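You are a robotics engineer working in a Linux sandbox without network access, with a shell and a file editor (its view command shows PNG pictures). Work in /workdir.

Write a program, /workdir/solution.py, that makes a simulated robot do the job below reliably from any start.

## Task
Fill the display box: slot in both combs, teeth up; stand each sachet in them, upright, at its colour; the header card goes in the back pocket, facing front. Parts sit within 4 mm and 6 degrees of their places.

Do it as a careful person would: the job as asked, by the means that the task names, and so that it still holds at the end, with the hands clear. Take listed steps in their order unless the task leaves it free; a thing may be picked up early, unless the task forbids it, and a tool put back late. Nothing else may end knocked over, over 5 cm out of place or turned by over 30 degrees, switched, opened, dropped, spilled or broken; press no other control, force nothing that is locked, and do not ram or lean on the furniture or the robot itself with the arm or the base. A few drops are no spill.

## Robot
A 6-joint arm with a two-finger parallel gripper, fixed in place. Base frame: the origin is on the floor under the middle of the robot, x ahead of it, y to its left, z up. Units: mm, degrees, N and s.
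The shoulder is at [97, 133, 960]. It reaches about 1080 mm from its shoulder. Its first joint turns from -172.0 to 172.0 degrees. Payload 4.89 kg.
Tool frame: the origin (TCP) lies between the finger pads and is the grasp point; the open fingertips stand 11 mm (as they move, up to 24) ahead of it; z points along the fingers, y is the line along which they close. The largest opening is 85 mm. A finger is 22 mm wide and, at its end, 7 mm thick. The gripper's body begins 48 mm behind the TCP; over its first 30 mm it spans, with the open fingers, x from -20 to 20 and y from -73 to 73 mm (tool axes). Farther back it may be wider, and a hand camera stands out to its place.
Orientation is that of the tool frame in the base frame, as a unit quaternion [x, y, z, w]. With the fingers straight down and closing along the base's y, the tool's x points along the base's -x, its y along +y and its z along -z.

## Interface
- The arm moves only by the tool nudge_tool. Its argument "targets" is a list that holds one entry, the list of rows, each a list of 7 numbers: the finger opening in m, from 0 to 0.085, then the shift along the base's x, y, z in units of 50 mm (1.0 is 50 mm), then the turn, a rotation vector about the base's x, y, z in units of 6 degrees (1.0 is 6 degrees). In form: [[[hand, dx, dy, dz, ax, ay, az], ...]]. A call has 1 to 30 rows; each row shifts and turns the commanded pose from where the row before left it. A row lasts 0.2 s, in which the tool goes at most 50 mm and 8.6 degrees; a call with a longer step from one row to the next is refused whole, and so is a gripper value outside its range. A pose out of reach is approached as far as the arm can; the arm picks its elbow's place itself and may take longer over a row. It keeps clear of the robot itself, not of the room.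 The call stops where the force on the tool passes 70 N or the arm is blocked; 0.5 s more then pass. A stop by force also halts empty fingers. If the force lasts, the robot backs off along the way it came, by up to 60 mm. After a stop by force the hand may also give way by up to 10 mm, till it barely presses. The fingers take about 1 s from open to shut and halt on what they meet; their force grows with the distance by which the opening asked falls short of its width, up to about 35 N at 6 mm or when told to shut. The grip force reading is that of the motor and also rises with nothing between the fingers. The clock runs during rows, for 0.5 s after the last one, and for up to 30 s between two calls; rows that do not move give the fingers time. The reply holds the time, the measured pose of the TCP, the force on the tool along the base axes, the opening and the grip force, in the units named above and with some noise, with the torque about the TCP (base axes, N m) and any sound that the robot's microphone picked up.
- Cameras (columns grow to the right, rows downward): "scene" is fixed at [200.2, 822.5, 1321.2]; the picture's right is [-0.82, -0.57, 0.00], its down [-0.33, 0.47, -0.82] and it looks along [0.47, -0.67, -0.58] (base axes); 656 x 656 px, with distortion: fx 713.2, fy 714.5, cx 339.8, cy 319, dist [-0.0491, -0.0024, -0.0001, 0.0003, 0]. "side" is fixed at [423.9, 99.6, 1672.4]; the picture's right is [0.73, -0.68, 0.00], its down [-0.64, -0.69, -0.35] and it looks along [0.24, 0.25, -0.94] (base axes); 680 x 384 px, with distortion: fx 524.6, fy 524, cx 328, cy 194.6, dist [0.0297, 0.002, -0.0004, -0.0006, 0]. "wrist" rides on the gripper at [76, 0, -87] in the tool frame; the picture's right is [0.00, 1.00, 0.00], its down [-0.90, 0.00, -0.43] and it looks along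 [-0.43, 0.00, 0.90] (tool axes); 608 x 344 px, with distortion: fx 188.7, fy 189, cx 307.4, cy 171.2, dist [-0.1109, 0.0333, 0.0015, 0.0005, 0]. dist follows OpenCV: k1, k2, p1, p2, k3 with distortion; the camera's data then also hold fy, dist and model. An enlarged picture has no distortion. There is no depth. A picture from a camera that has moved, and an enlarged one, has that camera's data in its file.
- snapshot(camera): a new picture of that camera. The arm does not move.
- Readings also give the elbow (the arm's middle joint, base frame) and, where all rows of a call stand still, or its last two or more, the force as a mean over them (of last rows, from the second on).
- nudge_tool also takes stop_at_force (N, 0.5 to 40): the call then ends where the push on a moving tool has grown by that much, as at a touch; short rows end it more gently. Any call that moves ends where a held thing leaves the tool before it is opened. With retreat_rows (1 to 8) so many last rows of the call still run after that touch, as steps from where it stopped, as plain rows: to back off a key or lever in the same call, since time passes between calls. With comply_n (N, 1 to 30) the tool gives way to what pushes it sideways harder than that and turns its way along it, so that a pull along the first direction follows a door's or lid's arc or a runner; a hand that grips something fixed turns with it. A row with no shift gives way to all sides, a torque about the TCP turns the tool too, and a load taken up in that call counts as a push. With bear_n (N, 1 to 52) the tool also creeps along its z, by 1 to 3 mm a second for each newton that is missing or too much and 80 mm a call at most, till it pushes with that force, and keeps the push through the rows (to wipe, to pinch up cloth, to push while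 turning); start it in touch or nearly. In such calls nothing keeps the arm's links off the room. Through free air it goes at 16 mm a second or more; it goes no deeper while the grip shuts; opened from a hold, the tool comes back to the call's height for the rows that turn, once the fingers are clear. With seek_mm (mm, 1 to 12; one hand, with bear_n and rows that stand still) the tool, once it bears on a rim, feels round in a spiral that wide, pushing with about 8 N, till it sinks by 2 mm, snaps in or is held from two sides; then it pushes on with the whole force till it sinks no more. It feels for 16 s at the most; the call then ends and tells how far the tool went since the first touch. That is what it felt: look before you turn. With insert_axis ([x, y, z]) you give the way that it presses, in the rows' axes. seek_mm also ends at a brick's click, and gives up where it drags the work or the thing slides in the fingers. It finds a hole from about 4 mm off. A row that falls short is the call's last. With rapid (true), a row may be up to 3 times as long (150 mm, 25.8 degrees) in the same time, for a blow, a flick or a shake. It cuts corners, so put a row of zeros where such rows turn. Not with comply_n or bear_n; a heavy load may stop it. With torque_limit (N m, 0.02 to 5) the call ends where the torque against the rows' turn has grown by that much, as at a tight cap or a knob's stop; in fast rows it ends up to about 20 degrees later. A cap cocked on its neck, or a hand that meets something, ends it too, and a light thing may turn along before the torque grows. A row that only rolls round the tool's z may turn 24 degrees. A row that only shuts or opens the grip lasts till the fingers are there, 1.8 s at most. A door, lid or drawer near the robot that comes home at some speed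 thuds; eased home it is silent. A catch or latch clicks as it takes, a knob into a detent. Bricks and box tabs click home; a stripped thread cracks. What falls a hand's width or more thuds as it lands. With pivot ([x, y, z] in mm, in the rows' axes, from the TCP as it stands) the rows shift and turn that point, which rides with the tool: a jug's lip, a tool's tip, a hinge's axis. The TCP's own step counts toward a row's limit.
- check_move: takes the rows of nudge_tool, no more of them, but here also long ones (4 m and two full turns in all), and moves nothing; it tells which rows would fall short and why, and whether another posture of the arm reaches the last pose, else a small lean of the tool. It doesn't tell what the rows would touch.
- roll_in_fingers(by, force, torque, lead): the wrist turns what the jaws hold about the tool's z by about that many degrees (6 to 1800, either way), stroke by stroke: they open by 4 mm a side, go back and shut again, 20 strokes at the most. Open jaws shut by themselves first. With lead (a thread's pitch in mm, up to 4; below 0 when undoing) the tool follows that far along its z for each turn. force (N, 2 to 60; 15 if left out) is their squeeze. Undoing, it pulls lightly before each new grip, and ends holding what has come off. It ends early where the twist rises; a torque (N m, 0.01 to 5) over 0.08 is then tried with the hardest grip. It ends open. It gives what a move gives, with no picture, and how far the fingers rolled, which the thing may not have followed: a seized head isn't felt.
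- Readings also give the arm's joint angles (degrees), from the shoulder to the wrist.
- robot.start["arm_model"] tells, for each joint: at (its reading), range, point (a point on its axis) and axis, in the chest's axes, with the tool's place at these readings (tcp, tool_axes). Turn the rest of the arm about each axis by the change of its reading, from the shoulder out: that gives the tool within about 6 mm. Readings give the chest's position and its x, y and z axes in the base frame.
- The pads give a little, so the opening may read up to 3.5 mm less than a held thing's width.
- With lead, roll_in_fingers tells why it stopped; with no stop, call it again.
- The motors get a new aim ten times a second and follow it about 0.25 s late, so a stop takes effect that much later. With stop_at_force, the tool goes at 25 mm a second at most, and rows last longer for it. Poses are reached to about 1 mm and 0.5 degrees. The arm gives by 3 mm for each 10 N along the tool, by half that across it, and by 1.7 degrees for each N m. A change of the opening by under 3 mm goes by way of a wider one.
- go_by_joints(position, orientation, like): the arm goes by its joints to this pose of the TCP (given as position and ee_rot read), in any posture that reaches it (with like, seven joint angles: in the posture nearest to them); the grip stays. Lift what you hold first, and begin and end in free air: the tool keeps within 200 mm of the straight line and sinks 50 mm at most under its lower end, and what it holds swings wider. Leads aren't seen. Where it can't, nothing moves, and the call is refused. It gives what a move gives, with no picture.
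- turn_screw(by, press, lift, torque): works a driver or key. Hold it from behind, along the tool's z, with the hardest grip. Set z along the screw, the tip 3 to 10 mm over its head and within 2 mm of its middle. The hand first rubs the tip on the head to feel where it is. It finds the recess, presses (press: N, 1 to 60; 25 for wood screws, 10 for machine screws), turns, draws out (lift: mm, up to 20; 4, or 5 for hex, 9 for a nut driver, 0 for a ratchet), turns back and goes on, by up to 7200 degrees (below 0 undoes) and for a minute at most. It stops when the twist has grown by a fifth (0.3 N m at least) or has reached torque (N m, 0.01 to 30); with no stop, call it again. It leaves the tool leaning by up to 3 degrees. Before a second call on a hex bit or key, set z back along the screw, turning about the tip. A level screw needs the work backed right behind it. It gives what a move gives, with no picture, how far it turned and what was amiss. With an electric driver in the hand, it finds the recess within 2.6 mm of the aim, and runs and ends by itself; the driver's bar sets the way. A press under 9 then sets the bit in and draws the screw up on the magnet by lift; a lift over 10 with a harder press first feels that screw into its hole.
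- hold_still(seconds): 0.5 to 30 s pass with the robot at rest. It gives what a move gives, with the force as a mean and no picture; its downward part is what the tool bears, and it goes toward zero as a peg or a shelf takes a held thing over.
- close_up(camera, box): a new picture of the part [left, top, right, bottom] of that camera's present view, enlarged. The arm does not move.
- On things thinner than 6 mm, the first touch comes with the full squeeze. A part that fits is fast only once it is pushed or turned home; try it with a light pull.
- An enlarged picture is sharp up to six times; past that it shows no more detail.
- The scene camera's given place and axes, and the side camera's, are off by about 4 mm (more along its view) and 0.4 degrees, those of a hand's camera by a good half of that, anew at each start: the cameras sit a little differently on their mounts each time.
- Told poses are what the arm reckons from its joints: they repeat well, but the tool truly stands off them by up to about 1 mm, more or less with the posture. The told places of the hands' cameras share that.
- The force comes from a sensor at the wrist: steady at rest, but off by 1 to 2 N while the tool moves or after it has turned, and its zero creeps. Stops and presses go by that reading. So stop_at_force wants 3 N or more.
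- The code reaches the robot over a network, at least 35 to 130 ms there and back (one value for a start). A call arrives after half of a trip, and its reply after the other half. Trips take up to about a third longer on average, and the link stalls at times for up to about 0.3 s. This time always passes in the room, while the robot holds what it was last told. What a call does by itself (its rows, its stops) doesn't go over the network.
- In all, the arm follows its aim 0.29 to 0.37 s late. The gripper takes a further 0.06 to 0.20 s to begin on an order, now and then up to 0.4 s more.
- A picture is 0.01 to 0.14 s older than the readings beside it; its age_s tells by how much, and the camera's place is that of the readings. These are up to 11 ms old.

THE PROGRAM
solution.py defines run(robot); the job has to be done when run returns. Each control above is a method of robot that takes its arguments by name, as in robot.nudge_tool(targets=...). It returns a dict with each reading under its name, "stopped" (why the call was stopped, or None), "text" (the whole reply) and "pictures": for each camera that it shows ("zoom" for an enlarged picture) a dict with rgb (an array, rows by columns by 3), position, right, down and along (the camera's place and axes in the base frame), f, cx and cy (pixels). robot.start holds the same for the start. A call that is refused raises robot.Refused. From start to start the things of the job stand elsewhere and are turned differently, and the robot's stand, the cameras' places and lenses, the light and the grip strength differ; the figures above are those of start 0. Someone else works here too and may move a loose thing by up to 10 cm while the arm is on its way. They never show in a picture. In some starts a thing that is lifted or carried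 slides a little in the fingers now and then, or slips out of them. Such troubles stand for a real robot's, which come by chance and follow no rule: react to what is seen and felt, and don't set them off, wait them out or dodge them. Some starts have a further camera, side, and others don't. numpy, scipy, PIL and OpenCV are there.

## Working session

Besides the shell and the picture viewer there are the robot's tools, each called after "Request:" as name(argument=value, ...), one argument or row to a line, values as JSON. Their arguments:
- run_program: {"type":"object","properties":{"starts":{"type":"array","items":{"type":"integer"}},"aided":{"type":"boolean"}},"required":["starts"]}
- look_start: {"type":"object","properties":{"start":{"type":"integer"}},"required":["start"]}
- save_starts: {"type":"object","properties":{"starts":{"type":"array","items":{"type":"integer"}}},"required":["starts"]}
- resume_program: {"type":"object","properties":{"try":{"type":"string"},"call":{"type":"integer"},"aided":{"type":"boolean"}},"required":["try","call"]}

Start 0 reads:
time_s: 0.0
position: [560.5, -0.1, 1070.4]
ee_rot: [0.0, 1.0, 0.0, 0.0]
contact_force: [0.0, 0.0, 0.0]
torque: [0.0, 0.0, 0.0]
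gripper_width: 85.3
finger_force: 0.1
joint angles: [-15.5, -0.4, 0.0, 101.1, 100.7, 90.0, -15.5]
elbow: [58.9, 7.9, 1384.9]
chest position: [-0.1, -0.1, 960.1]
chest axes: [[1.0, 0.0, 0.0], [0.0, 1.0, 0.0], [0.0, 0.0, 1.0]]
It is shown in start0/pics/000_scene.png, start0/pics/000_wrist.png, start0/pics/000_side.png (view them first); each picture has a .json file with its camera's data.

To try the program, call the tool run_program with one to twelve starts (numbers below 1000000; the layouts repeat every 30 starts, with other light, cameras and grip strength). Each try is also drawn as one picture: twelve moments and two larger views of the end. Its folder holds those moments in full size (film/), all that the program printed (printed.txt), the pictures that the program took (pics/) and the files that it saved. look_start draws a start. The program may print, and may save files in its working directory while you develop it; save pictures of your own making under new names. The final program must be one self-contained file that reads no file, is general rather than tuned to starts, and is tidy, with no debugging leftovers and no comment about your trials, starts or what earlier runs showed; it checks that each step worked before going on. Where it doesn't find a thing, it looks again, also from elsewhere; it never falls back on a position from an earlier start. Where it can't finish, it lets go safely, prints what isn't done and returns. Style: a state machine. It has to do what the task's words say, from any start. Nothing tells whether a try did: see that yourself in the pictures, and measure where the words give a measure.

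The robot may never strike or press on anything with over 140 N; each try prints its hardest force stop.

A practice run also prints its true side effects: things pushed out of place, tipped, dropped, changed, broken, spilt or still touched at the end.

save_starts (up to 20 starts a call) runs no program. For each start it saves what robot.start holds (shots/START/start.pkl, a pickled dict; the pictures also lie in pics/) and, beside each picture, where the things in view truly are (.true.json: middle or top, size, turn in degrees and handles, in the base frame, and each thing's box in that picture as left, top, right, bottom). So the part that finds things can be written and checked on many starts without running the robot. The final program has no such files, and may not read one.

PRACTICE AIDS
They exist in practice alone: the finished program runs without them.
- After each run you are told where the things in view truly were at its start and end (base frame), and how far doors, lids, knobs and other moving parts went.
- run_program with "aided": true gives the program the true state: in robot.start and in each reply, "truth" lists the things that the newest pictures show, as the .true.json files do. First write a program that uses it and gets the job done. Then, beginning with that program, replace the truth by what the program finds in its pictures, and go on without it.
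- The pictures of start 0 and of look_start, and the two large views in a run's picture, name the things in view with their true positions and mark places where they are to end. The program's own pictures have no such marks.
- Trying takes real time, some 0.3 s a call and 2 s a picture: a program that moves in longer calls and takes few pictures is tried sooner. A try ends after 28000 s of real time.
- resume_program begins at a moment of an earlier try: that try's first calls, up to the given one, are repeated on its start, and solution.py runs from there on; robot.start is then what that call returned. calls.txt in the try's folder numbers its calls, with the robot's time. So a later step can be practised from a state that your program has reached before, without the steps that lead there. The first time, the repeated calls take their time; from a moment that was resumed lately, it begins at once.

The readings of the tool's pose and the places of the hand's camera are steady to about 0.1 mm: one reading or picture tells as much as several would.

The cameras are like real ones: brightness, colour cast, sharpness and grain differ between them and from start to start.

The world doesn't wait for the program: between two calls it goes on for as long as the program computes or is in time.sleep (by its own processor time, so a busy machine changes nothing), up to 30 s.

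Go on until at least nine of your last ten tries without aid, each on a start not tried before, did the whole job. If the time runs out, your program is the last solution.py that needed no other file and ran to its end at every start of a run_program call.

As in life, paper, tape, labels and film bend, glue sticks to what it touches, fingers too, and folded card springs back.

```bash
cd /workdir; ls -laR . | head -50; for f in start0/pics/*.json; do echo $f; cat $f; echo; done; nproc; free -g; python3 -c "import cv2, numpy, scipy; print(cv2.__version__, numpy.__version__, scipy.__version__)"; pip list 2>/dev/null
```

```text
.:
total 16
drwxr-xr-x  4 agent agent 4096 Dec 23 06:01 .
drwxr-xr-x 22 root  root  4096 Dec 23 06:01 ..
drwxr-xr-x  2 agent agent 4096 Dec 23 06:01 pics
drwxr-xr-x  3 agent agent 4096 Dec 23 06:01 start0

./pics:
total 8
drwxr-xr-x 2 agent agent 4096 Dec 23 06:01 .
drwxr-xr-x 4 agent agent 4096 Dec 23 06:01 ..

./start0:
total 12
drwxr-xr-x 3 agent agent 4096 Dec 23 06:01 .
drwxr-xr-x 4 agent agent 4096 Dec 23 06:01 ..
drwxr-xr-x 2 agent agent 4096 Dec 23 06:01 pics

./start0/pics:
total 1248
drwxr-xr-x 2 agent agent   4096 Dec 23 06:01 .
drwxr-xr-x 3 agent agent   4096 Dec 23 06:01 ..
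-rw-r--r-- 1 agent agent    276 Jan  1  1970 000_scene.json
-rw-r--r-- 1 agent agent 581557 Jan  1  1970 000_scene.png
-rw-r--r-- 1 agent agent    271 Jan  1  1970 000_side.json
-rw-r--r-- 1 agent agent 345976 Jan  1  1970 000_side.png
-rw-r--r-- 1 agent agent    269 Jan  1  1970 000_wrist.json
-rw-r--r-- 1 agent agent 324290 Jan  1  1970 000_wrist.png
start0/pics/000_scene.json
{"position": [200.2, 822.5, 1321.2], "right": [-0.8204, -0.5717, 0.0], "down": [-0.3294, 0.4727, -0.8174], "along": [0.4673, -0.6706, -0.5761], "f": 713.2, "cx": 339.8, "cy": 319.0, "fy": 714.5, "dist": [-0.0491, -0.0024, -0.0001, 0.0003, 0], "model": "radial", "age_s": 0.04}
start0/pics/000_side.json
{"position": [423.9, 99.6, 1672.4], "right": [0.7305, -0.683, 0.0], "down": [-0.6408, -0.6853, -0.346], "along": [0.2363, 0.2527, -0.9382], "f": 524.6, "cx": 328.0, "cy": 194.6, "fy": 524.0, "dist": [0.0297, 0.002, -0.0004, -0.0006, 0], "model": "radial", "age_s": 0.021}
start0/pics/000_wrist.json
{"position": [485.0, 0.1, 1157.4], "right": [0.0004, 1.0, -0.0011], "down": [0.9027, 0.0001, 0.4303], "along": [0.4303, -0.0012, -0.9027], "f": 188.7, "cx": 307.4, "cy": 171.2, "fy": 189.0, "dist": [-0.1109, 0.0333, 0.0015, 0.0005, 0], "model": "radial", "age_s": 0.02}
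2
               total        used        free      shared  buff/cache   available
Mem:               3           0           3           0           0           3
Swap:              0           0           0
4.12.0 2.3.5 1.16.1
```

View /workdir/start0/pics/000_scene.png

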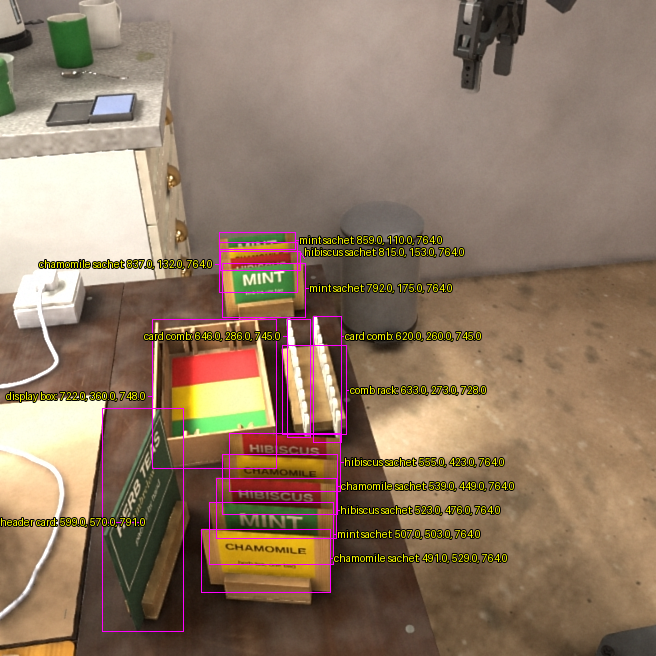

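View /workdir/start0/pics/000_wrist.png

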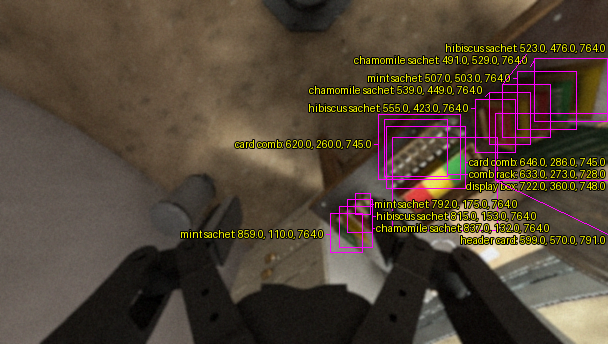

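View /workdir/start0/pics/000_side.png

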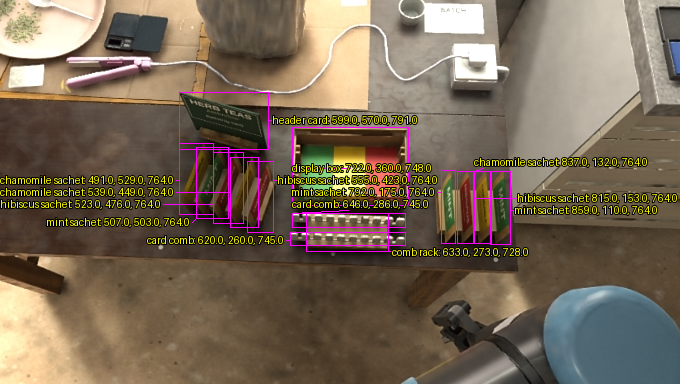

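Request:
save_starts(
  starts=[0,1,2,3,4,5,6,7,8,9,10,11,12,13,14,15,16,17,18,19],
)

```text
shots/0: start.pkl, pics/000_scene.true.json, pics/000_wrist.true.json, pics/000_side.true.json
shots/1: start.pkl, pics/000_scene.true.json, pics/000_wrist.true.json, pics/000_side.true.json
shots/2: start.pkl, pics/000_scene.true.json, pics/000_wrist.true.json, pics/000_side.true.json
shots/3: start.pkl, pics/000_scene.true.json, pics/000_wrist.true.json, pics/000_side.true.json
shots/4: start.pkl, pics/000_scene.true.json, pics/000_wrist.true.json, pics/000_side.true.json
shots/5: start.pkl, pics/000_scene.true.json, pics/000_wrist.true.json, pics/000_side.true.json
shots/6: start.pkl, pics/000_scene.true.json, pics/000_wrist.true.json, pics/000_side.true.json
shots/7: start.pkl, pics/000_scene.true.json, pics/000_wrist.true.json, pics/000_side.true.json
shots/8: start.pkl, pics/000_scene.true.json, pics/000_wrist.true.json, pics/000_side.true.json
shots/9: start.pkl, pics/000_scene.true.json, pics/000_wrist.true.json, pics/000_side.true.json
shots/10: start.pkl, pics/000_scene.true.json, pics/000_wrist.true.json, pics/000_side.true.json
shots/11: start.pkl, pics/000_scene.true.json, pics/000_wrist.true.json, pics/000_side.true.json
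shots/12: start.pkl, pics/000_scene.true.json, pics/000_wrist.true.json, pics/000_side.true.json
shots/13: start.pkl, pics/000_scene.true.json, pics/000_wrist.true.json, pics/000_side.true.json
shots/14: start.pkl, pics/000_scene.true.json, pics/000_wrist.true.json, pics/000_side.true.json
shots/15: start.pkl, pics/000_scene.true.json, pics/000_wrist.true.json, pics/000_side.true.json
shots/16: start.pkl, pics/000_scene.true.json, pics/000_wrist.true.json, pics/000_side.true.json
shots/17: start.pkl, pics/000_scene.true.json, pics/000_wrist.true.json, pics/000_side.true.json
shots/18: start.pkl, pics/000_scene.true.json, pics/000_wrist.true.json, pics/000_side.true.json
shots/19: start.pkl, pics/000_scene.true.json, pics/000_wrist.true.json, pics/000_side.true.json
```

Request:
look_start(
  start=1,
)

```text
time_s: 0.0
position: [528.6, 186.8, 1044.3]
ee_rot: [0.0, 1.0, 0.0, 0.0]
contact_force: [0.0, 0.0, 0.0]
torque: [0.0, 0.0, 0.0]
gripper_width: 85.3
finger_force: 0.0
joint angles: [6.4, 0.9, 0.0, 103.6, 104.6, 90.0, 6.3]
elbow: [66.1, 8.1, 1384.9]
chest position: [-0.1, 0.1, 960.0]
chest axes: [[1.0, 0.0, 0.0], [0.0, 1.0, 0.0], [0.0, 0.0, 1.0]]
pictures: runs/002_start1/pics/000_scene.png, runs/002_start1/pics/000_wrist.png, runs/002_start1/pics/000_side.png
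```

```bash
cd /workdir; ls -R shots/0; cat shots/0/pics/000_scene.true.json; echo; python3 -c "
import pickle
d=pickle.load(open('shots/0/start.pkl','rb'))
for k,v in d.items():
    if k=='pictures':
        for c,p in v.items():
            print(c,{a:(b if a!='rgb' else b.shape) for a,b in p.items()})
    else: print(k,':',v)
"
```

```text
shots/0:
pics
start.pkl

shots/0/pics:
000_scene.json
000_scene.png
000_scene.true.json
000_side.json
000_side.png
000_side.true.json
000_wrist.json
000_wrist.png
000_wrist.true.json
{"time_s": 0.0, "things": [{"name": "display box", "centre": [722.0, 360.0, 748.0], "size": [214.0, 134.0, 57.0], "yaw": -44.0, "tilt": 0, "foot_top_z": [720.0, 777.0], "box": [152, 319, 276, 468]}, {"name": "card comb", "centre": [620.0, 260.0, 745.0], "size": [207.0, 4.0, 42.0], "yaw": -46.0, "tilt": 0, "foot_top_z": [724.0, 766.0], "box": [313, 316, 341, 442]}, {"name": "card comb", "centre": [646.0, 286.0, 745.0], "size": [207.0, 4.0, 42.0], "yaw": -46.0, "tilt": 0, "foot_top_z": [724.0, 766.0], "box": [287, 319, 310, 437]}, {"name": "mint sachet", "centre": [792.0, 175.0, 764.0], "size": [115.0, 5.0, 80.0], "yaw": 46.0, "tilt": 0, "foot_top_z": [724.0, 804.0], "box": [222, 263, 305, 317]}, {"name": "mint sachet", "centre": [507.0, 503.0, 764.0], "size": [115.0, 5.0, 80.0], "yaw": 31.0, "tilt": 0, "foot_top_z": [724.0, 804.0], "box": [209, 502, 333, 564]}, {"name": "mint sachet", "centre": [859.0, 110.0, 764.0], "size": [115.0, 5.0, 80.0], "yaw": 46.0, "tilt": 0, "foot_top_z": [724.0, 804.0], "box": [219, 232, 295, 249]}, {"name": "chamomile sachet", "centre": [539.0, 449.0, 764.0], "size": [115.0, 5.0, 80.0], "yaw": 31.0, "tilt": 0, "foot_top_z": [724.0, 804.0], "box": [222, 454, 337, 514]}, {"name": "chamomile sachet", "centre": [837.0, 132.0, 764.0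], "size": [115.0, 5.0, 80.0], "yaw": 46.0, "tilt": 0, "foot_top_z": [724.0, 804.0], "box": [219, 242, 297, 292]}, {"name": "chamomile sachet", "centre": [491.0, 529.0, 764.0], "size": [115.0, 5.0, 80.0], "yaw": 31.0, "tilt": 0, "foot_top_z": [724.0, 804.0], "box": [201, 529, 330, 592]}, {"name": "hibiscus sachet", "centre": [815.0, 153.0, 764.0], "size": [115.0, 5.0, 80.0], "yaw": 46.0, "tilt": 0, "foot_top_z": [724.0, 804.0], "box": [220, 251, 300, 270]}, {"name": "hibiscus sachet", "centre": [523.0, 476.0, 764.0], "size": [115.0, 5.0, 80.0], "yaw": 31.0, "tilt": 0, "foot_top_z": [724.0, 804.0], "box": [216, 478, 336, 538]}, {"name": "hibiscus sachet", "centre": [555.0, 423.0, 764.0], "size": [115.0, 5.0, 80.0], "yaw": 31.0, "tilt": 0, "foot_top_z": [724.0, 804.0], "box": [229, 433, 340, 491]}, {"name": "header card", "centre": [599.0, 570.0, 791.0], "size": [150.0, 3.0, 135.0], "yaw": -60.0, "tilt": 2, "foot_top_z": [724.0, 859.0], "box": [102, 408, 183, 631]}, {"name": "comb rack", "centre": [633.0, 273.0, 728.0], "size": [62.0, 150.0, 16.0], "yaw": 44.0, "tilt": 0, "foot_top_z": [720.0, 736.0], "box": [282, 345, 346, 434]}]}
stopped : None
text : time_s: 0.0
position: [560.5, -0.1, 1070.4]
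ee_rot: [0.0, 1.0, 0.0, 0.0]
contact_force: [0.0, 0.0, 0.0]
torque: [0.0, 0.0, 0.0]
gripper_width: 85.3
finger_force: 0.1
joint angles: [-15.5, -0.4, 0.0, 101.1, 100.7, 90.0, -15.5]
elbow: [58.9, 7.9, 1384.9]
chest position: [-0.1, -0.1, 960.1]
chest axes: [[1.0, 0.0, 0.0], [0.0, 1.0, 0.0], [0.0, 0.0, 1.0]]
time_s : 0.0
position : [560.5, -0.1, 1070.4]
ee_rot : [0.0, 1.0, 0.0, 0.0]
contact_force : [0.0, 0.0, 0.0]
torque : [0.0, 0.0, 0.0]
gripper_width : 85.3
finger_force : 0.1
joint angles : [-15.5, -0.4, 0.0, 101.1, 100.7, 90.0, -15.5]
elbow : [58.9, 7.9, 1384.9]
chest position : [-0.1, -0.1, 960.1]
chest axes : [[1.0, 0.0, 0.0], [0.0, 1.0, 0.0], [0.0, 0.0, 1.0]]
scene {'position': array([ 200.2,  822.5, 1321.2]), 'right': array([-0.8204, -0.5717,  0.    ]), 'down': array([-0.3294,  0.4727, -0.8174]), 'along': array([ 0.4673, -0.6706, -0.5761]), 'f': 713.2, 'cx': 339.8, 'cy': 319.0, 'fy': 714.5, 'dist': array([-0.0491, -0.0024, -0.0001,  0.0003,  0.    ]), 'model': 'radial', 'age_s': 0.04, 'rgb': (656, 656, 3)}
wrist {'position': array([4.8500e+02, 1.0000e-01, 1.1574e+03]), 'right': array([ 4.0e-04,  1.0e+00, -1.1e-03]), 'down': array([9.027e-01, 1.000e-04, 4.303e-01]), 'along': array([ 0.4303, -0.0012, -0.9027]), 'f': 188.7, 'cx': 307.4, 'cy': 171.2, 'fy': 189.0, 'dist': array([-0.1109,  0.0333,  0.0015,  0.0005,  0.    ]), 'model': 'radial', 'age_s': 0.02, 'rgb': (344, 608, 3)}
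side {'position': array([ 423.9,   99.6, 1672.4]), 'right': array([ 0.7305, -0.683 ,  0.    ]), 'down': array([-0.6408, -0.6853, -0.346 ]), 'along': array([ 0.2363,  0.2527, -0.9382]), 'f': 524.6, 'cx': 328.0, 'cy': 194.6, 'fy': 524.0, 'dist': array([ 0.0297,  0.002 , -0.0004, -0.0006,  0.    ]), 'model': 'radial', 'age_s': 0.021, 'rgb': (384, 680, 3)}
arm_model : {'at': [-15.51, -0.4, 0.0, 101.08, 100.67, 89.99, -15.49], 'range': [[-170.0, 170.0], [-95.0, 112.0], [0.0, 0.0], [2.0, 164.0], [-66.0, 273.0], [-170.0, 170.0], [-175.0, 175.0]], 'point': [[60.0, 0.0, 0.0], [96.9, 133.0, 0.0], [96.9, 133.0, 0.0], [59.0, 7.5, 425.0], [430.2, -95.5, 352.3], [464.2, 26.9, 352.3], [560.5, 0.2, 252.3]], 'axis': [[0.0, 0.0, 1.0], [0.2674, 0.9636, 0.0], [0.0, 0.0, 0.0], [0.2674, 0.9636, 0.0], [-0.2674, -0.9636, 0.0], [-0.9636, 0.2674, 0.0003], [-0.0002, 0.0002, -1.0]], 'slides': [False, False, False, False, False, False, False], 'tcp': [560.5, 0.2, 110.3], 'tool_axes': [[-1.0, 0.0002, 0.0002], [0.0002, 1.0, 0.0002], [-0.0002, 0.0002, -1.0]]}
```

View /workdir/runs/002_start1/pics/000_scene.png

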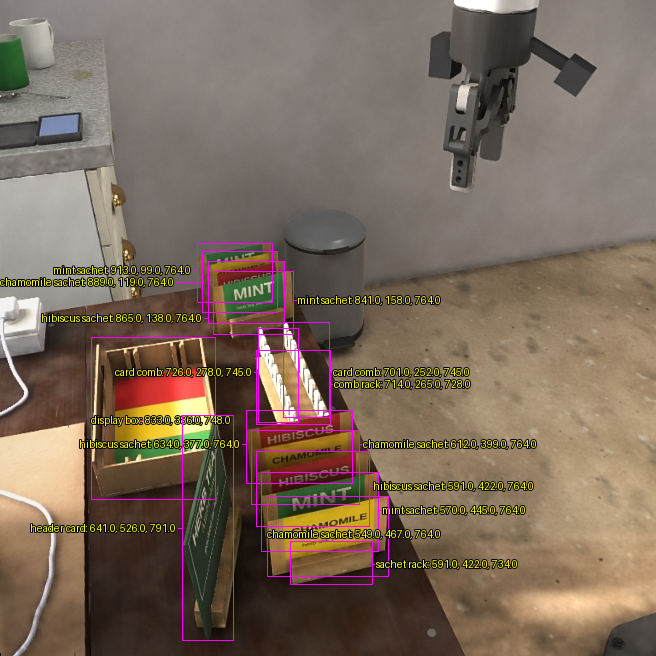

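View /workdir/runs/002_start1/pics/000_side.png

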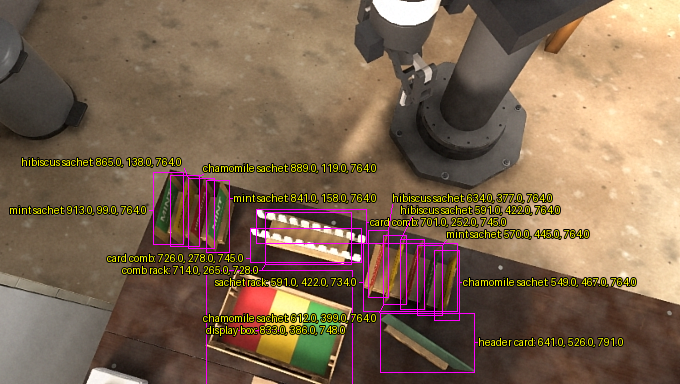

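Request:
save_starts(
  starts=[20,21,22,23,24,25,26,27,28,29,30,31,32,33,34,35,36,37,38,39],
)

```text
shots/20: start.pkl, pics/000_scene.true.json, pics/000_wrist.true.json, pics/000_side.true.json
shots/21: start.pkl, pics/000_scene.true.json, pics/000_wrist.true.json, pics/000_side.true.json
shots/22: start.pkl, pics/000_scene.true.json, pics/000_wrist.true.json, pics/000_side.true.json
shots/23: start.pkl, pics/000_scene.true.json, pics/000_wrist.true.json, pics/000_side.true.json
shots/24: start.pkl, pics/000_scene.true.json, pics/000_wrist.true.json, pics/000_side.true.json
shots/25: start.pkl, pics/000_scene.true.json, pics/000_wrist.true.json, pics/000_side.true.json
shots/26: start.pkl, pics/000_scene.true.json, pics/000_wrist.true.json, pics/000_side.true.json
shots/27: start.pkl, pics/000_scene.true.json, pics/000_wrist.true.json, pics/000_side.true.json
shots/28: start.pkl, pics/000_scene.true.json, pics/000_wrist.true.json, pics/000_side.true.json
shots/29: start.pkl, pics/000_scene.true.json, pics/000_wrist.true.json, pics/000_side.true.json
shots/30: start.pkl, pics/000_scene.true.json, pics/000_wrist.true.json, pics/000_side.true.json
shots/31: start.pkl, pics/000_scene.true.json, pics/000_wrist.true.json, pics/000_side.true.json
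shots/32: start.pkl, pics/000_scene.true.json, pics/000_wrist.true.json, pics/000_side.true.json
shots/33: start.pkl, pics/000_scene.true.json, pics/000_wrist.true.json, pics/000_side.true.json
shots/34: start.pkl, pics/000_scene.true.json, pics/000_wrist.true.json, pics/000_side.true.json
shots/35: start.pkl, pics/000_scene.true.json, pics/000_wrist.true.json, pics/000_side.true.json
shots/36: start.pkl, pics/000_scene.true.json, pics/000_wrist.true.json, pics/000_side.true.json
shots/37: start.pkl, pics/000_scene.true.json, pics/000_wrist.true.json, pics/000_side.true.json
shots/38: start.pkl, pics/000_scene.true.json, pics/000_wrist.true.json, pics/000_side.true.json
shots/39: start.pkl, pics/000_scene.true.json, pics/000_wrist.true.json, pics/000_side.true.json
```

```bash
cd /workdir; cat > ls_truth.py <<'E'
import json,glob,pickle,sys
for s in range(40):
    try: d=pickle.load(open(f'shots/{s}/start.pkl','rb'))
    except: continue
    th={}
    for f in glob.glob(f'shots/{s}/pics/*.true.json'):
        for t in json.load(open(f))['things']:
            th[(t['name'],tuple(t['centre']))]=t
    print(s,d['position'],d['chest position'],list(d['pictures']),d['pictures']['scene']['position'], d['pictures']['wrist']['f'],d['pictures']['wrist']['rgb'].shape)
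    ns=[t for t in th.values() if t['name'].endswith('sachet')]
    print('   n sachets',len(ns),set(tuple(t['size']) for t in ns), sorted(set(t['yaw'] for t in ns)))
    for t in th.values():
        if not t['name'].endswith('sachet'): print('    ',t['name'],t['centre'],t['size'],t['yaw'],t['tilt'],t['foot_top_z'])
E
python3 ls_truth.py | head -150
```

```text
0 [560.5, -0.1, 1070.4] [-0.1, -0.1, 960.1] ['scene', 'wrist', 'side'] [ 200.2  822.5 1321.2] 188.7 (344, 608, 3)
   n sachets 9 {(115.0, 5.0, 80.0)} [31.0, 46.0]
     display box [722.0, 360.0, 748.0] [214.0, 134.0, 57.0] -44.0 0 [720.0, 777.0]
     card comb [620.0, 260.0, 745.0] [207.0, 4.0, 42.0] -46.0 0 [724.0, 766.0]
     card comb [646.0, 286.0, 745.0] [207.0, 4.0, 42.0] -46.0 0 [724.0, 766.0]
     header card [599.0, 570.0, 791.0] [150.0, 3.0, 135.0] -60.0 2 [724.0, 859.0]
     comb rack [633.0, 273.0, 728.0] [62.0, 150.0, 16.0] 44.0 0 [720.0, 736.0]
1 [528.6, 186.8, 1044.3] [-0.1, 0.1, 960.0] ['scene', 'wrist', 'side'] [ 336.8  849.2 1315.1] 188.7 (344, 608, 3)
   n sachets 9 {(115.0, 5.0, 80.0)} [43.0, 51.0]
     display box [833.0, 386.0, 748.0] [214.0, 134.0, 57.0] -47.0 0 [720.0, 777.0]
     card comb [701.0, 252.0, 745.0] [207.0, 4.0, 42.0] -44.0 0 [724.0, 766.0]
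     card comb [726.0, 278.0, 745.0] [207.0, 4.0, 42.0] -44.0 0 [724.0, 766.0]
     header card [641.0, 526.0, 791.0] [150.0, 3.0, 135.0] -63.0 2 [724.0, 859.0]
     comb rack [714.0, 265.0, 728.0] [62.0, 150.0, 16.0] 46.0 0 [720.0, 736.0]
     sachet rack [591.0, 422.0, 734.0] [150.0, 80.0, 28.0] -47.0 0 [720.0, 748.0]
2 [191.0, 424.4, 1014.3] [0.1, -0.1, 959.8] ['scene', 'wrist', 'side'] [ 825.5  -73.6 1620.6] 188.7 (344, 608, 3)
   n sachets 9 {(115.0, 5.0, 80.0)} [35.0, 56.0]
     display box [766.0, 433.0, 748.0] [214.0, 134.0, 57.0] -43.0 0 [720.0, 777.0]
     card comb [685.0, 291.0, 745.0] [207.0, 4.0, 42.0] -45.0 0 [724.0, 766.0]
     card comb [711.0, 317.0, 745.0] [207.0, 4.0, 42.0] -45.0 0 [724.0, 766.0]
     header card [642.0, 629.0, 791.0] [150.0, 3.0, 135.0] -45.0 2 [724.0, 859.0]
3 [579.9, -30.4, 967.2] [0.0, 0.1, 960.0] ['scene', 'wrist', 'side'] [1026.   -86.9 1437.6] 188.7 (344, 608, 3)
   n sachets 9 {(115.0, 5.0, 80.0)} [39.0, 46.0]
     display box [682.0, 446.0, 748.0] [214.0, 134.0, 57.0] -39.0 0 [720.0, 777.0]
     card comb [633.0, 287.0, 745.0] [207.0, 4.0, 42.0] -44.0 0 [724.0, 766.0]
     card comb [659.0, 313.0, 745.0] [207.0, 4.0, 42.0] -44.0 0 [724.0, 766.0]
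     header card [565.0, 655.0, 791.0] [150.0, 3.0, 135.0] -43.0 2 [724.0, 859.0]
     comb rack [646.0, 300.0, 728.0] [62.0, 150.0, 16.0] 46.0 0 [720.0, 736.0]
4 [204.1, 431.8, 1057.3] [-0.0, -0.1, 960.1] ['scene', 'wrist', 'side'] [ 625.8 -219.  1638.1] 188.7 (344, 608, 3)
   n sachets 9 {(115.0, 5.0, 80.0)} [56.0]
     display box [824.0, 370.0, 748.0] [214.0, 134.0, 57.0] -44.0 0 [720.0, 777.0]
     card comb [705.0, 274.0, 745.0] [207.0, 4.0, 42.0] -43.0 0 [724.0, 766.0]
     card comb [729.0, 300.0, 745.0] [207.0, 4.0, 42.0] -43.0 0 [724.0, 766.0]
     header card [653.0, 539.0, 791.0] [150.0, 3.0, 135.0] -22.0 2 [724.0, 859.0]
5 [372.9, 224.6, 1003.6] [0.1, 0.1, 960.0] ['scene', 'wrist', 'side'] [ 789.  -332.8 1411.9] 188.7 (344, 608, 3)
   n sachets 9 {(115.0, 5.0, 80.0)} [20.0, 33.0]
     display box [870.0, 417.0, 748.0] [214.0, 134.0, 57.0] -45.0 0 [720.0, 777.0]
     card comb [749.0, 333.0, 745.0] [207.0, 4.0, 42.0] -40.0 0 [724.0, 766.0]
     card comb [772.0, 361.0, 745.0] [207.0, 4.0, 42.0] -40.0 0 [724.0, 766.0]
     header card [712.0, 595.0, 791.0] [150.0, 3.0, 135.0] -34.0 2 [724.0, 859.0]
6 [424.7, 229.2, 998.5] [-0.1, 0.0, 960.0] ['scene', 'wrist', 'side'] [ 340.9  741.6 1474.1] 188.7 (344, 608, 3)
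   n sachets 9 {(115.0, 5.0, 80.0)} [40.0, 50.0]
     display box [799.0, 417.0, 748.0] [214.0, 134.0, 57.0] -45.0 0 [720.0, 777.0]
     card comb [722.0, 297.0, 745.0] [207.0, 4.0, 42.0] -41.0 0 [724.0, 766.0]
     card comb [746.0, 324.0, 745.0] [207.0, 4.0, 42.0] -41.0 0 [724.0, 766.0]
     header card [653.0, 557.0, 791.0] [150.0, 3.0, 135.0] -36.0 2 [724.0, 859.0]
     sachet rack [554.0, 468.0, 734.0] [150.0, 80.0, 28.0] -40.0 0 [720.0, 748.0]
     comb rack [734.0, 310.0, 728.0] [62.0, 150.0, 16.0] 49.0 0 [720.0, 736.0]
7 [166.4, 458.6, 1066.5] [-0.1, 0.1, 960.0] ['scene', 'wrist', 'side'] [ 658.5 -321.4 1517.8] 188.7 (344, 608, 3)
   n sachets 9 {(115.0, 5.0, 80.0)} [48.0, 60.0]
     display box [725.0, 357.0, 748.0] [214.0, 134.0, 57.0] -47.0 0 [720.0, 777.0]
     card comb [605.0, 261.0, 745.0] [207.0, 4.0, 42.0] -50.0 0 [724.0, 766.0]
     card comb [633.0, 284.0, 745.0] [207.0, 4.0, 42.0] -50.0 0 [724.0, 766.0]
     header card [581.0, 504.0, 791.0] [150.0, 3.0, 135.0] -45.0 2 [724.0, 859.0]
8 [494.3, -91.8, 1023.8] [-0.0, -0.1, 960.2] ['scene', 'wrist', 'side'] [-179.3  714.8 1714.3] 188.7 (344, 608, 3)
   n sachets 9 {(115.0, 5.0, 80.0)} [44.0, 51.0]
     display box [758.0, 377.0, 748.0] [214.0, 134.0, 57.0] -26.0 0 [720.0, 777.0]
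     card comb [628.0, 252.0, 745.0] [207.0, 4.0, 42.0] -38.0 0 [724.0, 766.0]
     card comb [650.0, 281.0, 745.0] [207.0, 4.0, 42.0] -38.0 0 [724.0, 766.0]
     header card [592.0, 592.0, 791.0] [150.0, 3.0, 135.0] -42.0 2 [724.0, 859.0]
9 [394.6, 265.8, 1025.5] [0.0, -0.2, 960.0] ['scene', 'wrist', 'side'] [ 646.   854.  1411.4] 188.7 (344, 608, 3)
   n sachets 9 {(115.0, 5.0, 80.0)} [43.0, 53.0]
     display box [763.0, 319.0, 748.0] [214.0, 134.0, 57.0] -46.0 0 [720.0, 777.0]
     card comb [625.0, 188.0, 745.0] [207.0, 4.0, 42.0] -54.0 0 [724.0, 766.0]
     card comb [654.0, 209.0, 745.0] [207.0, 4.0, 42.0] -54.0 0 [724.0, 766.0]
     header card [640.0, 487.0, 791.0] [150.0, 3.0, 135.0] -31.0 2 [724.0, 859.0]
     sachet rack [521.0, 392.0, 734.0] [150.0, 80.0, 28.0] -37.0 0 [720.0, 748.0]
     comb rack [639.0, 198.0, 728.0] [62.0, 150.0, 16.0] 36.0 0 [720.0, 736.0]
     card rack [639.0, 485.0, 733.0] [26.0, 120.0, 26.0] 59.0 0 [720.0, 746.0]
10 [504.9, 360.8, 1007.3] [0.2, -0.1, 960.1] ['scene', 'wrist', 'side'] [ 954.1   65.2 1528.1] 188.7 (344, 608, 3)
   n sachets 9 {(115.0, 5.0, 80.0)} [61.0, 64.0]
     display box [694.0, 459.0, 748.0] [214.0, 134.0, 57.0] -46.0 0 [720.0, 777.0]
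     card comb [588.0, 328.0, 745.0] [207.0, 4.0, 42.0] -42.0 0 [724.0, 766.0]
     card comb [612.0, 355.0, 745.0] [207.0, 4.0, 42.0] -42.0 0 [724.0, 766.0]
     header card [559.0, 633.0, 791.0] [150.0, 3.0, 135.0] -34.0 2 [724.0, 859.0]
     comb rack [600.0, 342.0, 728.0] [62.0, 150.0, 16.0] 48.0 0 [720.0, 736.0]
     sachet rack [443.0, 511.0, 734.0] [150.0, 80.0, 28.0] -26.0 0 [720.0, 748.0]
     card rack [558.0, 631.0, 733.0] [26.0, 120.0, 26.0] 56.0 0 [720.0, 746.0]
11 [526.2, 194.1, 972.6] [-0.1, 0.2, 960.1] ['scene', 'wrist', 'side'] [ 778.9 -186.1 1458.3] 188.7 (344, 608, 3)
   n sachets 9 {(115.0, 5.0, 80.0)} [35.0, 42.0]
     display box [789.0, 505.0, 748.0] [214.0, 134.0, 57.0] -43.0 0 [720.0, 777.0]
     card comb [684.0, 357.0, 745.0] [207.0, 4.0, 42.0] -39.0 0 [724.0, 766.0]
     card comb [707.0, 386.0, 745.0] [207.0, 4.0, 42.0] -39.0 0 [724.0, 766.0]
     header card [649.0, 693.0, 791.0] [150.0, 3.0, 135.0] -39.0 2 [724.0, 859.0]
     comb rack [696.0, 372.0, 728.0] [62.0, 150.0, 16.0] 51.0 0 [720.0, 736.0]
     sachet rack [847.0, 246.0, 734.0] [119.0, 80.0, 28.0] -55.0 0 [720.0, 748.0]
12 [502.2, 248.4, 989.6] [-0.2, -0.1, 960.0] ['scene', 'wrist', 'side'] [1252.6  504.  1417.3] 188.7 (344, 608, 3)
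   n sachets 9 {(115.0, 5.0, 80.0)} [9.0, 38.0]
     display box [810.0, 339.0, 748.0] [214.0, 134.0, 57.0] -48.0 0 [720.0, 777.0]
     card comb [694.0, 248.0, 745.0] [207.0, 4.0, 42.0] -53.0 0 [724.0, 766.0]
     card comb [722.0, 270.0, 745.0] [207.0, 4.0, 42.0] -53.0 0 [724.0, 766.0]
     header card [648.0, 565.0, 791.0] [150.0, 3.0, 135.0] -53.0 2 [724.0, 859.0]
     comb rack [708.0, 259.0, 728.0] [62.0, 150.0, 16.0] 37.0 0 [720.0, 736.0]
     sachet rack [579.0, 452.0, 734.0] [150.0, 80.0, 28.0] -81.0 0 [720.0, 748.0]
     card rack [647.0, 564.0, 733.0] [26.0, 120.0, 26.0] 37.0 0 [720.0, 746.0]
13 [219.3, 384.1, 1032.6] [-0.1, 0.1, 960.1] ['scene', 'wrist', 'side'] [1026.1 -326.4 1424.6] 188.7 (344, 608, 3)
   n sachets 9 {(115.0, 5.0, 80.0)} [50.0, 58.0]
     display box [919.0, 387.0, 748.0] [214.0, 134.0, 57.0] -38.0 0 [720.0, 777.0]
     card comb [723.0, 321.0, 745.0] [207.0, 4.0, 42.0] -58.0 0 [724.0, 766.0]
     card comb [754.0, 340.0, 745.0] [207.0, 4.0, 42.0] -58.0 0 [724.0, 766.0]
     header card [722.0, 619.0, 791.0] [150.0, 3.0, 135.0] -43.0 2 [724.0, 859.0]
14 [278.7, 361.5, 1073.9] [0.2, 0.0, 960.1] ['scene', 'wrist', 'side'] [1040.8  -73.9 1457.9] 188.7 (344, 608, 3)
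   n sachets 9 {(115.0, 5.0, 80.0)} [31.0, 59.0]
     display box [729.0, 407.0, 748.0] [214.0, 134.0, 57.0] -43.0 0 [720.0, 777.0]
     card comb [605.0, 299.0, 745.0] [207.0, 4.0, 42.0] -52.0 0 [724.0, 766.0]
     card comb [633.0, 321.0, 745.0] [207.0, 4.0, 42.0] -52.0 0 [724.0, 766.0]
     header card [547.0, 610.0, 791.0] [150.0, 3.0, 135.0] -12.0 2 [724.0, 859.0]
     sachet rack [494.0, 473.0, 734.0] [150.0, 80.0, 28.0] -31.0 0 [720.0, 748.0]
15 [560.0, 12.0, 1068.1] [0.0, 0.1, 960.0] ['scene', 'wrist', 'side'] [ 799.2  787.  1532.7] 188.7 (344, 608, 3)
   n sachets 9 {(115.0, 5.0, 80.0)} [48.0, 75.0]
     display box [835.0, 384.0, 748.0] [214.0, 134.0, 57.0] -38.0 0 [720.0, 777.0]
     card comb [727.0, 245.0, 745.0] [207.0, 4.0, 42.0] -39.0 0 [724.0, 766.0]
     card comb [750.0, 273.0, 745.0] [207.0, 4.0, 42.0] -39.0 0 [724.0, 766.0]
     header card [706.0, 582.0, 791.0] [150.0, 3.0, 135.0] -53.0 2 [724.0, 859.0]
16 [345.9, 277.9, 984.4] [-0.1, -0.1, 960.2] ['scene', 'wrist', 'side'] [ 992.3 -147.1 1426.1] 188.7 (344, 608, 3)
   n sachets 9 {(115.0, 5.0, 80.0)} [35.0, 48.0]
     display box [781.0, 460.0, 748.0] [214.0, 134.0, 57.0] 148.0 0 [720.0, 777.0]
     card comb [670.0, 349.0, 745.0] [207.0, 4.0, 42.0] -42.0 0 [724.0, 766.0]
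     card comb [694.0, 376.0, 745.0] [207.0, 4.0, 42.0] -42.0 0 [724.0, 766.0]
     header card [627.0, 606.0, 791.0] [150.0, 3.0, 135.0] -40.0 2 [724.0, 859.0]
     sachet rack [516.0, 574.0, 734.0] [150.0, 80.0, 28.0] -42.0 0 [720.0, 748.0]
     comb rack [682.0, 362.0, 728.0] [62.0, 150.0, 16.0] 48.0 0 [720.0, 736.0]
17 [339.9, 428.4, 986.4] [-0.1, 0.2, 960.0] ['scene', 'wrist', 'side'] [ 791.7 -315.3 1351.8] 188.7 (344, 608, 3)
   n sachets 9 {(115.0, 5.0, 80.0)} [61.0, 65.0]
     display box [693.0, 382.0, 748.0] [214.0, 134.0, 57.0] -45.0 0 [720.0, 777.0]
     card comb [581.0, 284.0, 745.0] [207.0, 4.0, 42.0] -54.0 0 [724.0, 766.0]
     card comb [610.0, 305.0, 745.0] [207.0, 4.0, 42.0] -54.0 0 [724.0, 766.0]
     header card [557.0, 594.0, 791.0] [150.0, 3.0, 135.0] -51.0 2 [724.0, 859.0]
     sachet rack [496.0, 484.0, 734.0] [150.0, 80.0, 28.0] -25.0 0 [720.0, 748.0]
     card rack [556.0, 593.0, 733.0] [26.0, 120.0, 26.0] 39.0 0 [720.0, 746.0]
     comb rack [596.0, 295.0, 728.0] [62.0, 150.0, 16.0] 36.0 0 [720.0, 736.0]
18 [315.6, 494.9, 1005.2] [-0.0, -0.1, 960.0] ['scene', 'wrist', 'side'] [ 793.8 -257.7 1379.7] 188.7 (344, 608, 3)
   n sachets 9 {(115.0, 5.0, 80.0)} [36.0, 52.0]
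     display box [799.0, 488.0, 748.0] [214.0, 134.0, 57.0] -45.0 0 [720.0, 777.0]
     card comb [697.0, 371.0, 745.0] [207.0, 4.0, 42.0] -34.0 0 [724.0, 766.0]
     card comb [718.0, 401.0, 745.0] [207.0, 4.0, 42.0] -34.0 0 [724.0, 766.0]
     header card [687.0, 681.0, 791.0] [150.0, 3.0, 135.0] -50.0 2 [724.0, 859.0]
     sachet rack [560.0, 621.0, 734.0] [150.0, 80.0, 28.0] -54.0 0 [720.0, 748.0]
19 [121.2, 481.1, 1041.3] [0.1, -0.1, 959.9] ['scene', 'wrist', 'side'] [ 622.5 -262.6 1546.6] 188.7 (344, 608, 3)
   n sachets 9 {(115.0, 5.0, 80.0)} [19.0, 28.0]
     display box [748.0, 440.0, 748.0] [214.0, 134.0, 57.0] -40.0 0 [720.0, 777.0]
     card comb [584.0, 370.0, 745.0] [207.0, 4.0, 42.0] -44.0 0 [724.0, 766.0]
     card comb [609.0, 396.0, 745.0] [207.0, 4.0, 42.0] -44.0 0 [724.0, 766.0]
     header card [651.0, 648.0, 791.0] [150.0, 3.0, 135.0] -40.0 2 [724.0, 859.0]
20 [518.0, -102.9, 1038.8] [-0.0, -0.0, 960.0] ['scene', 'wrist', 'side'] [1329.9 -143.3 1842.3] 188.7 (344, 608, 3)
   n sachets 9 {(115.0, 5.0, 80.0)} [54.0, 61.0]
     display box [862.0, 338.0, 748.0] [214.0, 134.0, 57.0] -46.0 0 [720.0, 777.0]
     card comb [758.0, 236.0, 745.0] [207.0, 4.0, 42.0] -40.0 0 [724.0, 766.0]
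     card comb [781.0, 263.0, 745.0] [207.0, 4.0, 42.0] -40.0 0 [724.0, 766.0]
     header card [691.0, 552.0, 791.0] [150.0, 3.0, 135.0] -36.0 2 [724.0, 859.0]
```

```bash
cd /workdir; python3 ls_truth.py | tail -n +151 | head -75; cat > montage.py <<'E'
import cv2, numpy as np, pickle
for cam in ['scene','side']:
    ims=[]
    for s in range(30):
        d=pickle.load(open(f'shots/{s}/start.pkl','rb'))
        if cam not in d['pictures']: continue
        im=d['pictures'][cam]['rgb'][:,:,::-1].copy()
        cv2.putText(im,str(s),(10,40),0,1.4,(0,0,255),3)
        ims.append(im)
    print(cam,set(i.shape for i in ims))
    h,w=ims[0].shape[:2]
    ims=[cv2.resize(i,(w*2//3,h*2//3),interpolation=cv2.INTER_AREA) for i in ims]
    for k in range(0,len(ims),15):
        sub=ims[k:k+15]
        n=5 if cam=='scene' else 3
        rows=[np.hstack(sub[i:i+n]) for i in range(0,15,n)]
        cv2.imwrite(f'pics/m_{cam}_{k}.jpg',np.vstack(rows))
E
python3 montage.py
```

```text
21 [612.4, -102.3, 969.1] [0.0, -0.1, 960.1] ['scene', 'wrist', 'side'] [1225.   535.4 1431. ] 188.7 (344, 608, 3)
   n sachets 9 {(115.0, 5.0, 80.0)} [30.0, 57.0]
     display box [841.0, 364.0, 748.0] [214.0, 134.0, 57.0] -47.0 0 [720.0, 777.0]
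     card comb [690.0, 299.0, 745.0] [207.0, 4.0, 42.0] -56.0 0 [724.0, 766.0]
     card comb [720.0, 319.0, 745.0] [207.0, 4.0, 42.0] -56.0 0 [724.0, 766.0]
     header card [742.0, 549.0, 791.0] [150.0, 3.0, 135.0] -35.0 2 [724.0, 859.0]
22 [594.1, 171.7, 1072.1] [0.0, -0.0, 960.1] ['scene', 'wrist', 'side'] [1366.6  313.6 1393.2] 188.7 (344, 608, 3)
   n sachets 9 {(115.0, 5.0, 80.0)} [34.0, 64.0]
     display box [829.0, 400.0, 748.0] [214.0, 134.0, 57.0] -45.0 0 [720.0, 777.0]
     card comb [712.0, 287.0, 745.0] [207.0, 4.0, 42.0] -62.0 0 [724.0, 766.0]
     card comb [744.0, 304.0, 745.0] [207.0, 4.0, 42.0] -62.0 0 [724.0, 766.0]
     header card [679.0, 554.0, 791.0] [150.0, 3.0, 135.0] -38.0 2 [724.0, 859.0]
     comb rack [728.0, 295.0, 728.0] [62.0, 150.0, 16.0] 28.0 0 [720.0, 736.0]
     sachet rack [589.0, 443.0, 734.0] [150.0, 80.0, 28.0] -56.0 0 [720.0, 748.0]
23 [507.5, -155.6, 1021.6] [0.1, -0.1, 960.0] ['scene', 'wrist', 'side'] [ 789.5 -512.8 1371. ] 188.7 (344, 608, 3)
   n sachets 9 {(115.0, 5.0, 80.0)} [40.0, 48.0]
     display box [820.0, 322.0, 748.0] [214.0, 134.0, 57.0] -48.0 0 [720.0, 777.0]
     card comb [674.0, 259.0, 745.0] [207.0, 4.0, 42.0] -40.0 0 [724.0, 766.0]
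     card comb [698.0, 287.0, 745.0] [207.0, 4.0, 42.0] -40.0 0 [724.0, 766.0]
     header card [649.0, 528.0, 791.0] [150.0, 3.0, 135.0] -26.0 2 [724.0, 859.0]
24 [441.3, 299.7, 1065.4] [0.2, -0.0, 959.9] ['scene', 'wrist', 'side'] [  89.5  614.9 1360.7] 188.7 (344, 608, 3)
   n sachets 9 {(115.0, 5.0, 80.0)} [14.0, 25.0]
     display box [790.0, 412.0, 748.0] [214.0, 134.0, 57.0] -45.0 0 [720.0, 777.0]
     card comb [688.0, 322.0, 745.0] [207.0, 4.0, 42.0] -43.0 0 [724.0, 766.0]
     card comb [712.0, 348.0, 745.0] [207.0, 4.0, 42.0] -43.0 0 [724.0, 766.0]
     header card [676.0, 616.0, 791.0] [150.0, 3.0, 135.0] -38.0 2 [724.0, 859.0]
     comb rack [700.0, 335.0, 728.0] [62.0, 150.0, 16.0] 47.0 0 [720.0, 736.0]
     sachet rack [581.0, 539.0, 734.0] [150.0, 80.0, 28.0] -65.0 0 [720.0, 748.0]
25 [153.8, 463.6, 1047.6] [0.1, 0.0, 959.8] ['scene', 'wrist', 'side'] [ 619.5 -386.8 1353.8] 188.7 (344, 608, 3)
   n sachets 9 {(115.0, 5.0, 80.0)} [30.0, 36.0]
     display box [736.0, 438.0, 748.0] [214.0, 134.0, 57.0] -44.0 0 [720.0, 777.0]
     card comb [690.0, 277.0, 745.0] [207.0, 4.0, 42.0] -36.0 0 [724.0, 766.0]
     card comb [711.0, 306.0, 745.0] [207.0, 4.0, 42.0] -36.0 0 [724.0, 766.0]
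     header card [652.0, 645.0, 791.0] [150.0, 3.0, 135.0] -53.0 2 [724.0, 859.0]
26 [423.3, 206.7, 1050.9] [-0.0, -0.0, 960.1] ['scene', 'wrist', 'side'] [ 728.1 -251.5 1494.1] 188.7 (344, 608, 3)
   n sachets 9 {(115.0, 5.0, 80.0)} [30.0, 32.0]
     display box [756.0, 370.0, 748.0] [214.0, 134.0, 57.0] -37.0 0 [720.0, 777.0]
     card comb [704.0, 211.0, 745.0] [207.0, 4.0, 42.0] -42.0 0 [724.0, 766.0]
     card comb [729.0, 237.0, 745.0] [207.0, 4.0, 42.0] -42.0 0 [724.0, 766.0]
     header card [644.0, 564.0, 791.0] [150.0, 3.0, 135.0] -59.0 2 [724.0, 859.0]
     comb rack [716.0, 224.0, 728.0] [62.0, 150.0, 16.0] 48.0 0 [720.0, 736.0]
     sachet rack [546.0, 489.0, 734.0] [150.0, 80.0, 28.0] -58.0 0 [720.0, 748.0]
27 [132.3, 515.2, 967.0] [-0.0, -0.1, 960.0] ['scene', 'wrist', 'side'] [ 619.3 -273.1 1519.1] 188.7 (344, 608, 3)
   n sachets 9 {(115.0, 5.0, 80.0)} [41.0, 68.0]
     display box [699.0, 384.0, 748.0] [214.0, 134.0, 57.0] -43.0 0 [720.0, 777.0]
     card comb [536.0, 302.0, 745.0] [207.0, 4.0, 42.0] -46.0 0 [724.0, 766.0]
     card comb [562.0, 327.0, 745.0] [207.0, 4.0, 42.0] -46.0 0 [724.0, 766.0]
     header card [542.0, 604.0, 791.0] [150.0, 3.0, 135.0] -52.0 2 [724.0, 859.0]
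     sachet rack [474.0, 517.0, 734.0] [150.0, 80.0, 28.0] -49.0 0 [720.0, 748.0]
28 [131.2, 576.6, 1058.2] [-0.1, 0.0, 960.1] ['scene', 'wrist', 'side'] [1062.4 -201.2 1350.6] 188.7 (344, 608, 3)
   n sachets 9 {(115.0, 5.0, 80.0)} [41.0, 67.0]
     display box [748.0, 454.0, 748.0] [214.0, 134.0, 57.0] -43.0 0 [720.0, 777.0]
     card comb [646.0, 353.0, 745.0] [207.0, 4.0, 42.0] -51.0 0 [724.0, 766.0]
     card comb [674.0, 376.0, 745.0] [207.0, 4.0, 42.0] -51.0 0 [724.0, 766.0]
     header card [627.0, 668.0, 791.0] [150.0, 3.0, 135.0] -46.0 2 [724.0, 859.0]
29 [448.9, 366.7, 1016.6] [0.2, 0.1, 960.1] ['scene', 'wrist', 'side'] [ 820.4 -332.4 1320.2] 188.7 (344, 608, 3)
   n sachets 9 {(115.0, 5.0, 80.0)} [37.0, 63.0]
     display box [692.0, 389.0, 748.0] [214.0, 134.0, 57.0] -46.0 0 [720.0, 777.0]
     card comb [639.0, 225.0, 745.0] [207.0, 4.0, 42.0] -43.0 0 [724.0, 766.0]
     card comb [663.0, 251.0, 745.0] [207.0, 4.0, 42.0] -43.0 0 [724.0, 766.0]
     header card [564.0, 573.0, 791.0] [150.0, 3.0, 135.0] -60.0 2 [724.0, 859.0]
     sachet rack [456.0, 496.0, 734.0] [150.0, 80.0, 28.0] -27.0 0 [720.0, 748.0]
     card rack [562.0, 572.0, 733.0] [26.0, 120.0, 26.0] 30.0 0 [720.0, 746.0]
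     comb rack [651.0, 238.0, 728.0] [62.0, 150.0, 16.0] 47.0 0 [720.0, 736.0]
30 [324.0, 316.2, 1035.4] [-0.1, -0.0, 959.9] ['scene', 'wrist', 'side'] [ 925.9 -103.3 1528.2] 188.7 (344, 608, 3)
   n sachets 9 {(115.0, 5.0, 80.0)} [31.0, 46.0]
     display box [722.0, 360.0, 748.0] [214.0, 134.0, 57.0] -44.0 0 [720.0, 777.0]
     card comb [620.0, 260.0, 745.0] [207.0, 4.0, 42.0] -46.0 0 [724.0, 766.0]
     card comb [646.0, 286.0, 745.0] [207.0, 4.0, 42.0] -46.0 0 [724.0, 766.0]
     header card [599.0, 570.0, 791.0] [150.0, 3.0, 135.0] -60.0 2 [724.0, 859.0]
     sachet rack [523.0, 476.0, 734.0] [150.0, 80.0, 28.0] -59.0 0 [720.0, 748.0]
     comb rack [633.0, 273.0, 728.0] [62.0, 150.0, 16.0] 44.0 0 [720.0, 736.0]
31 [460.6, -7.7, 1005.6] [0.1, -0.0, 960.1] ['scene', 'wrist', 'side'] [ 607.3 -304.4 1517.8] 188.7 (344, 608, 3)
   n sachets 9 {(115.0, 5.0, 80.0)} [43.0, 51.0]
     display box [833.0, 387.0, 748.0] [214.0, 134.0, 57.0] -47.0 0 [720.0, 777.0]
scene {(656, 656, 3)}
side {(384, 680, 3)}
```

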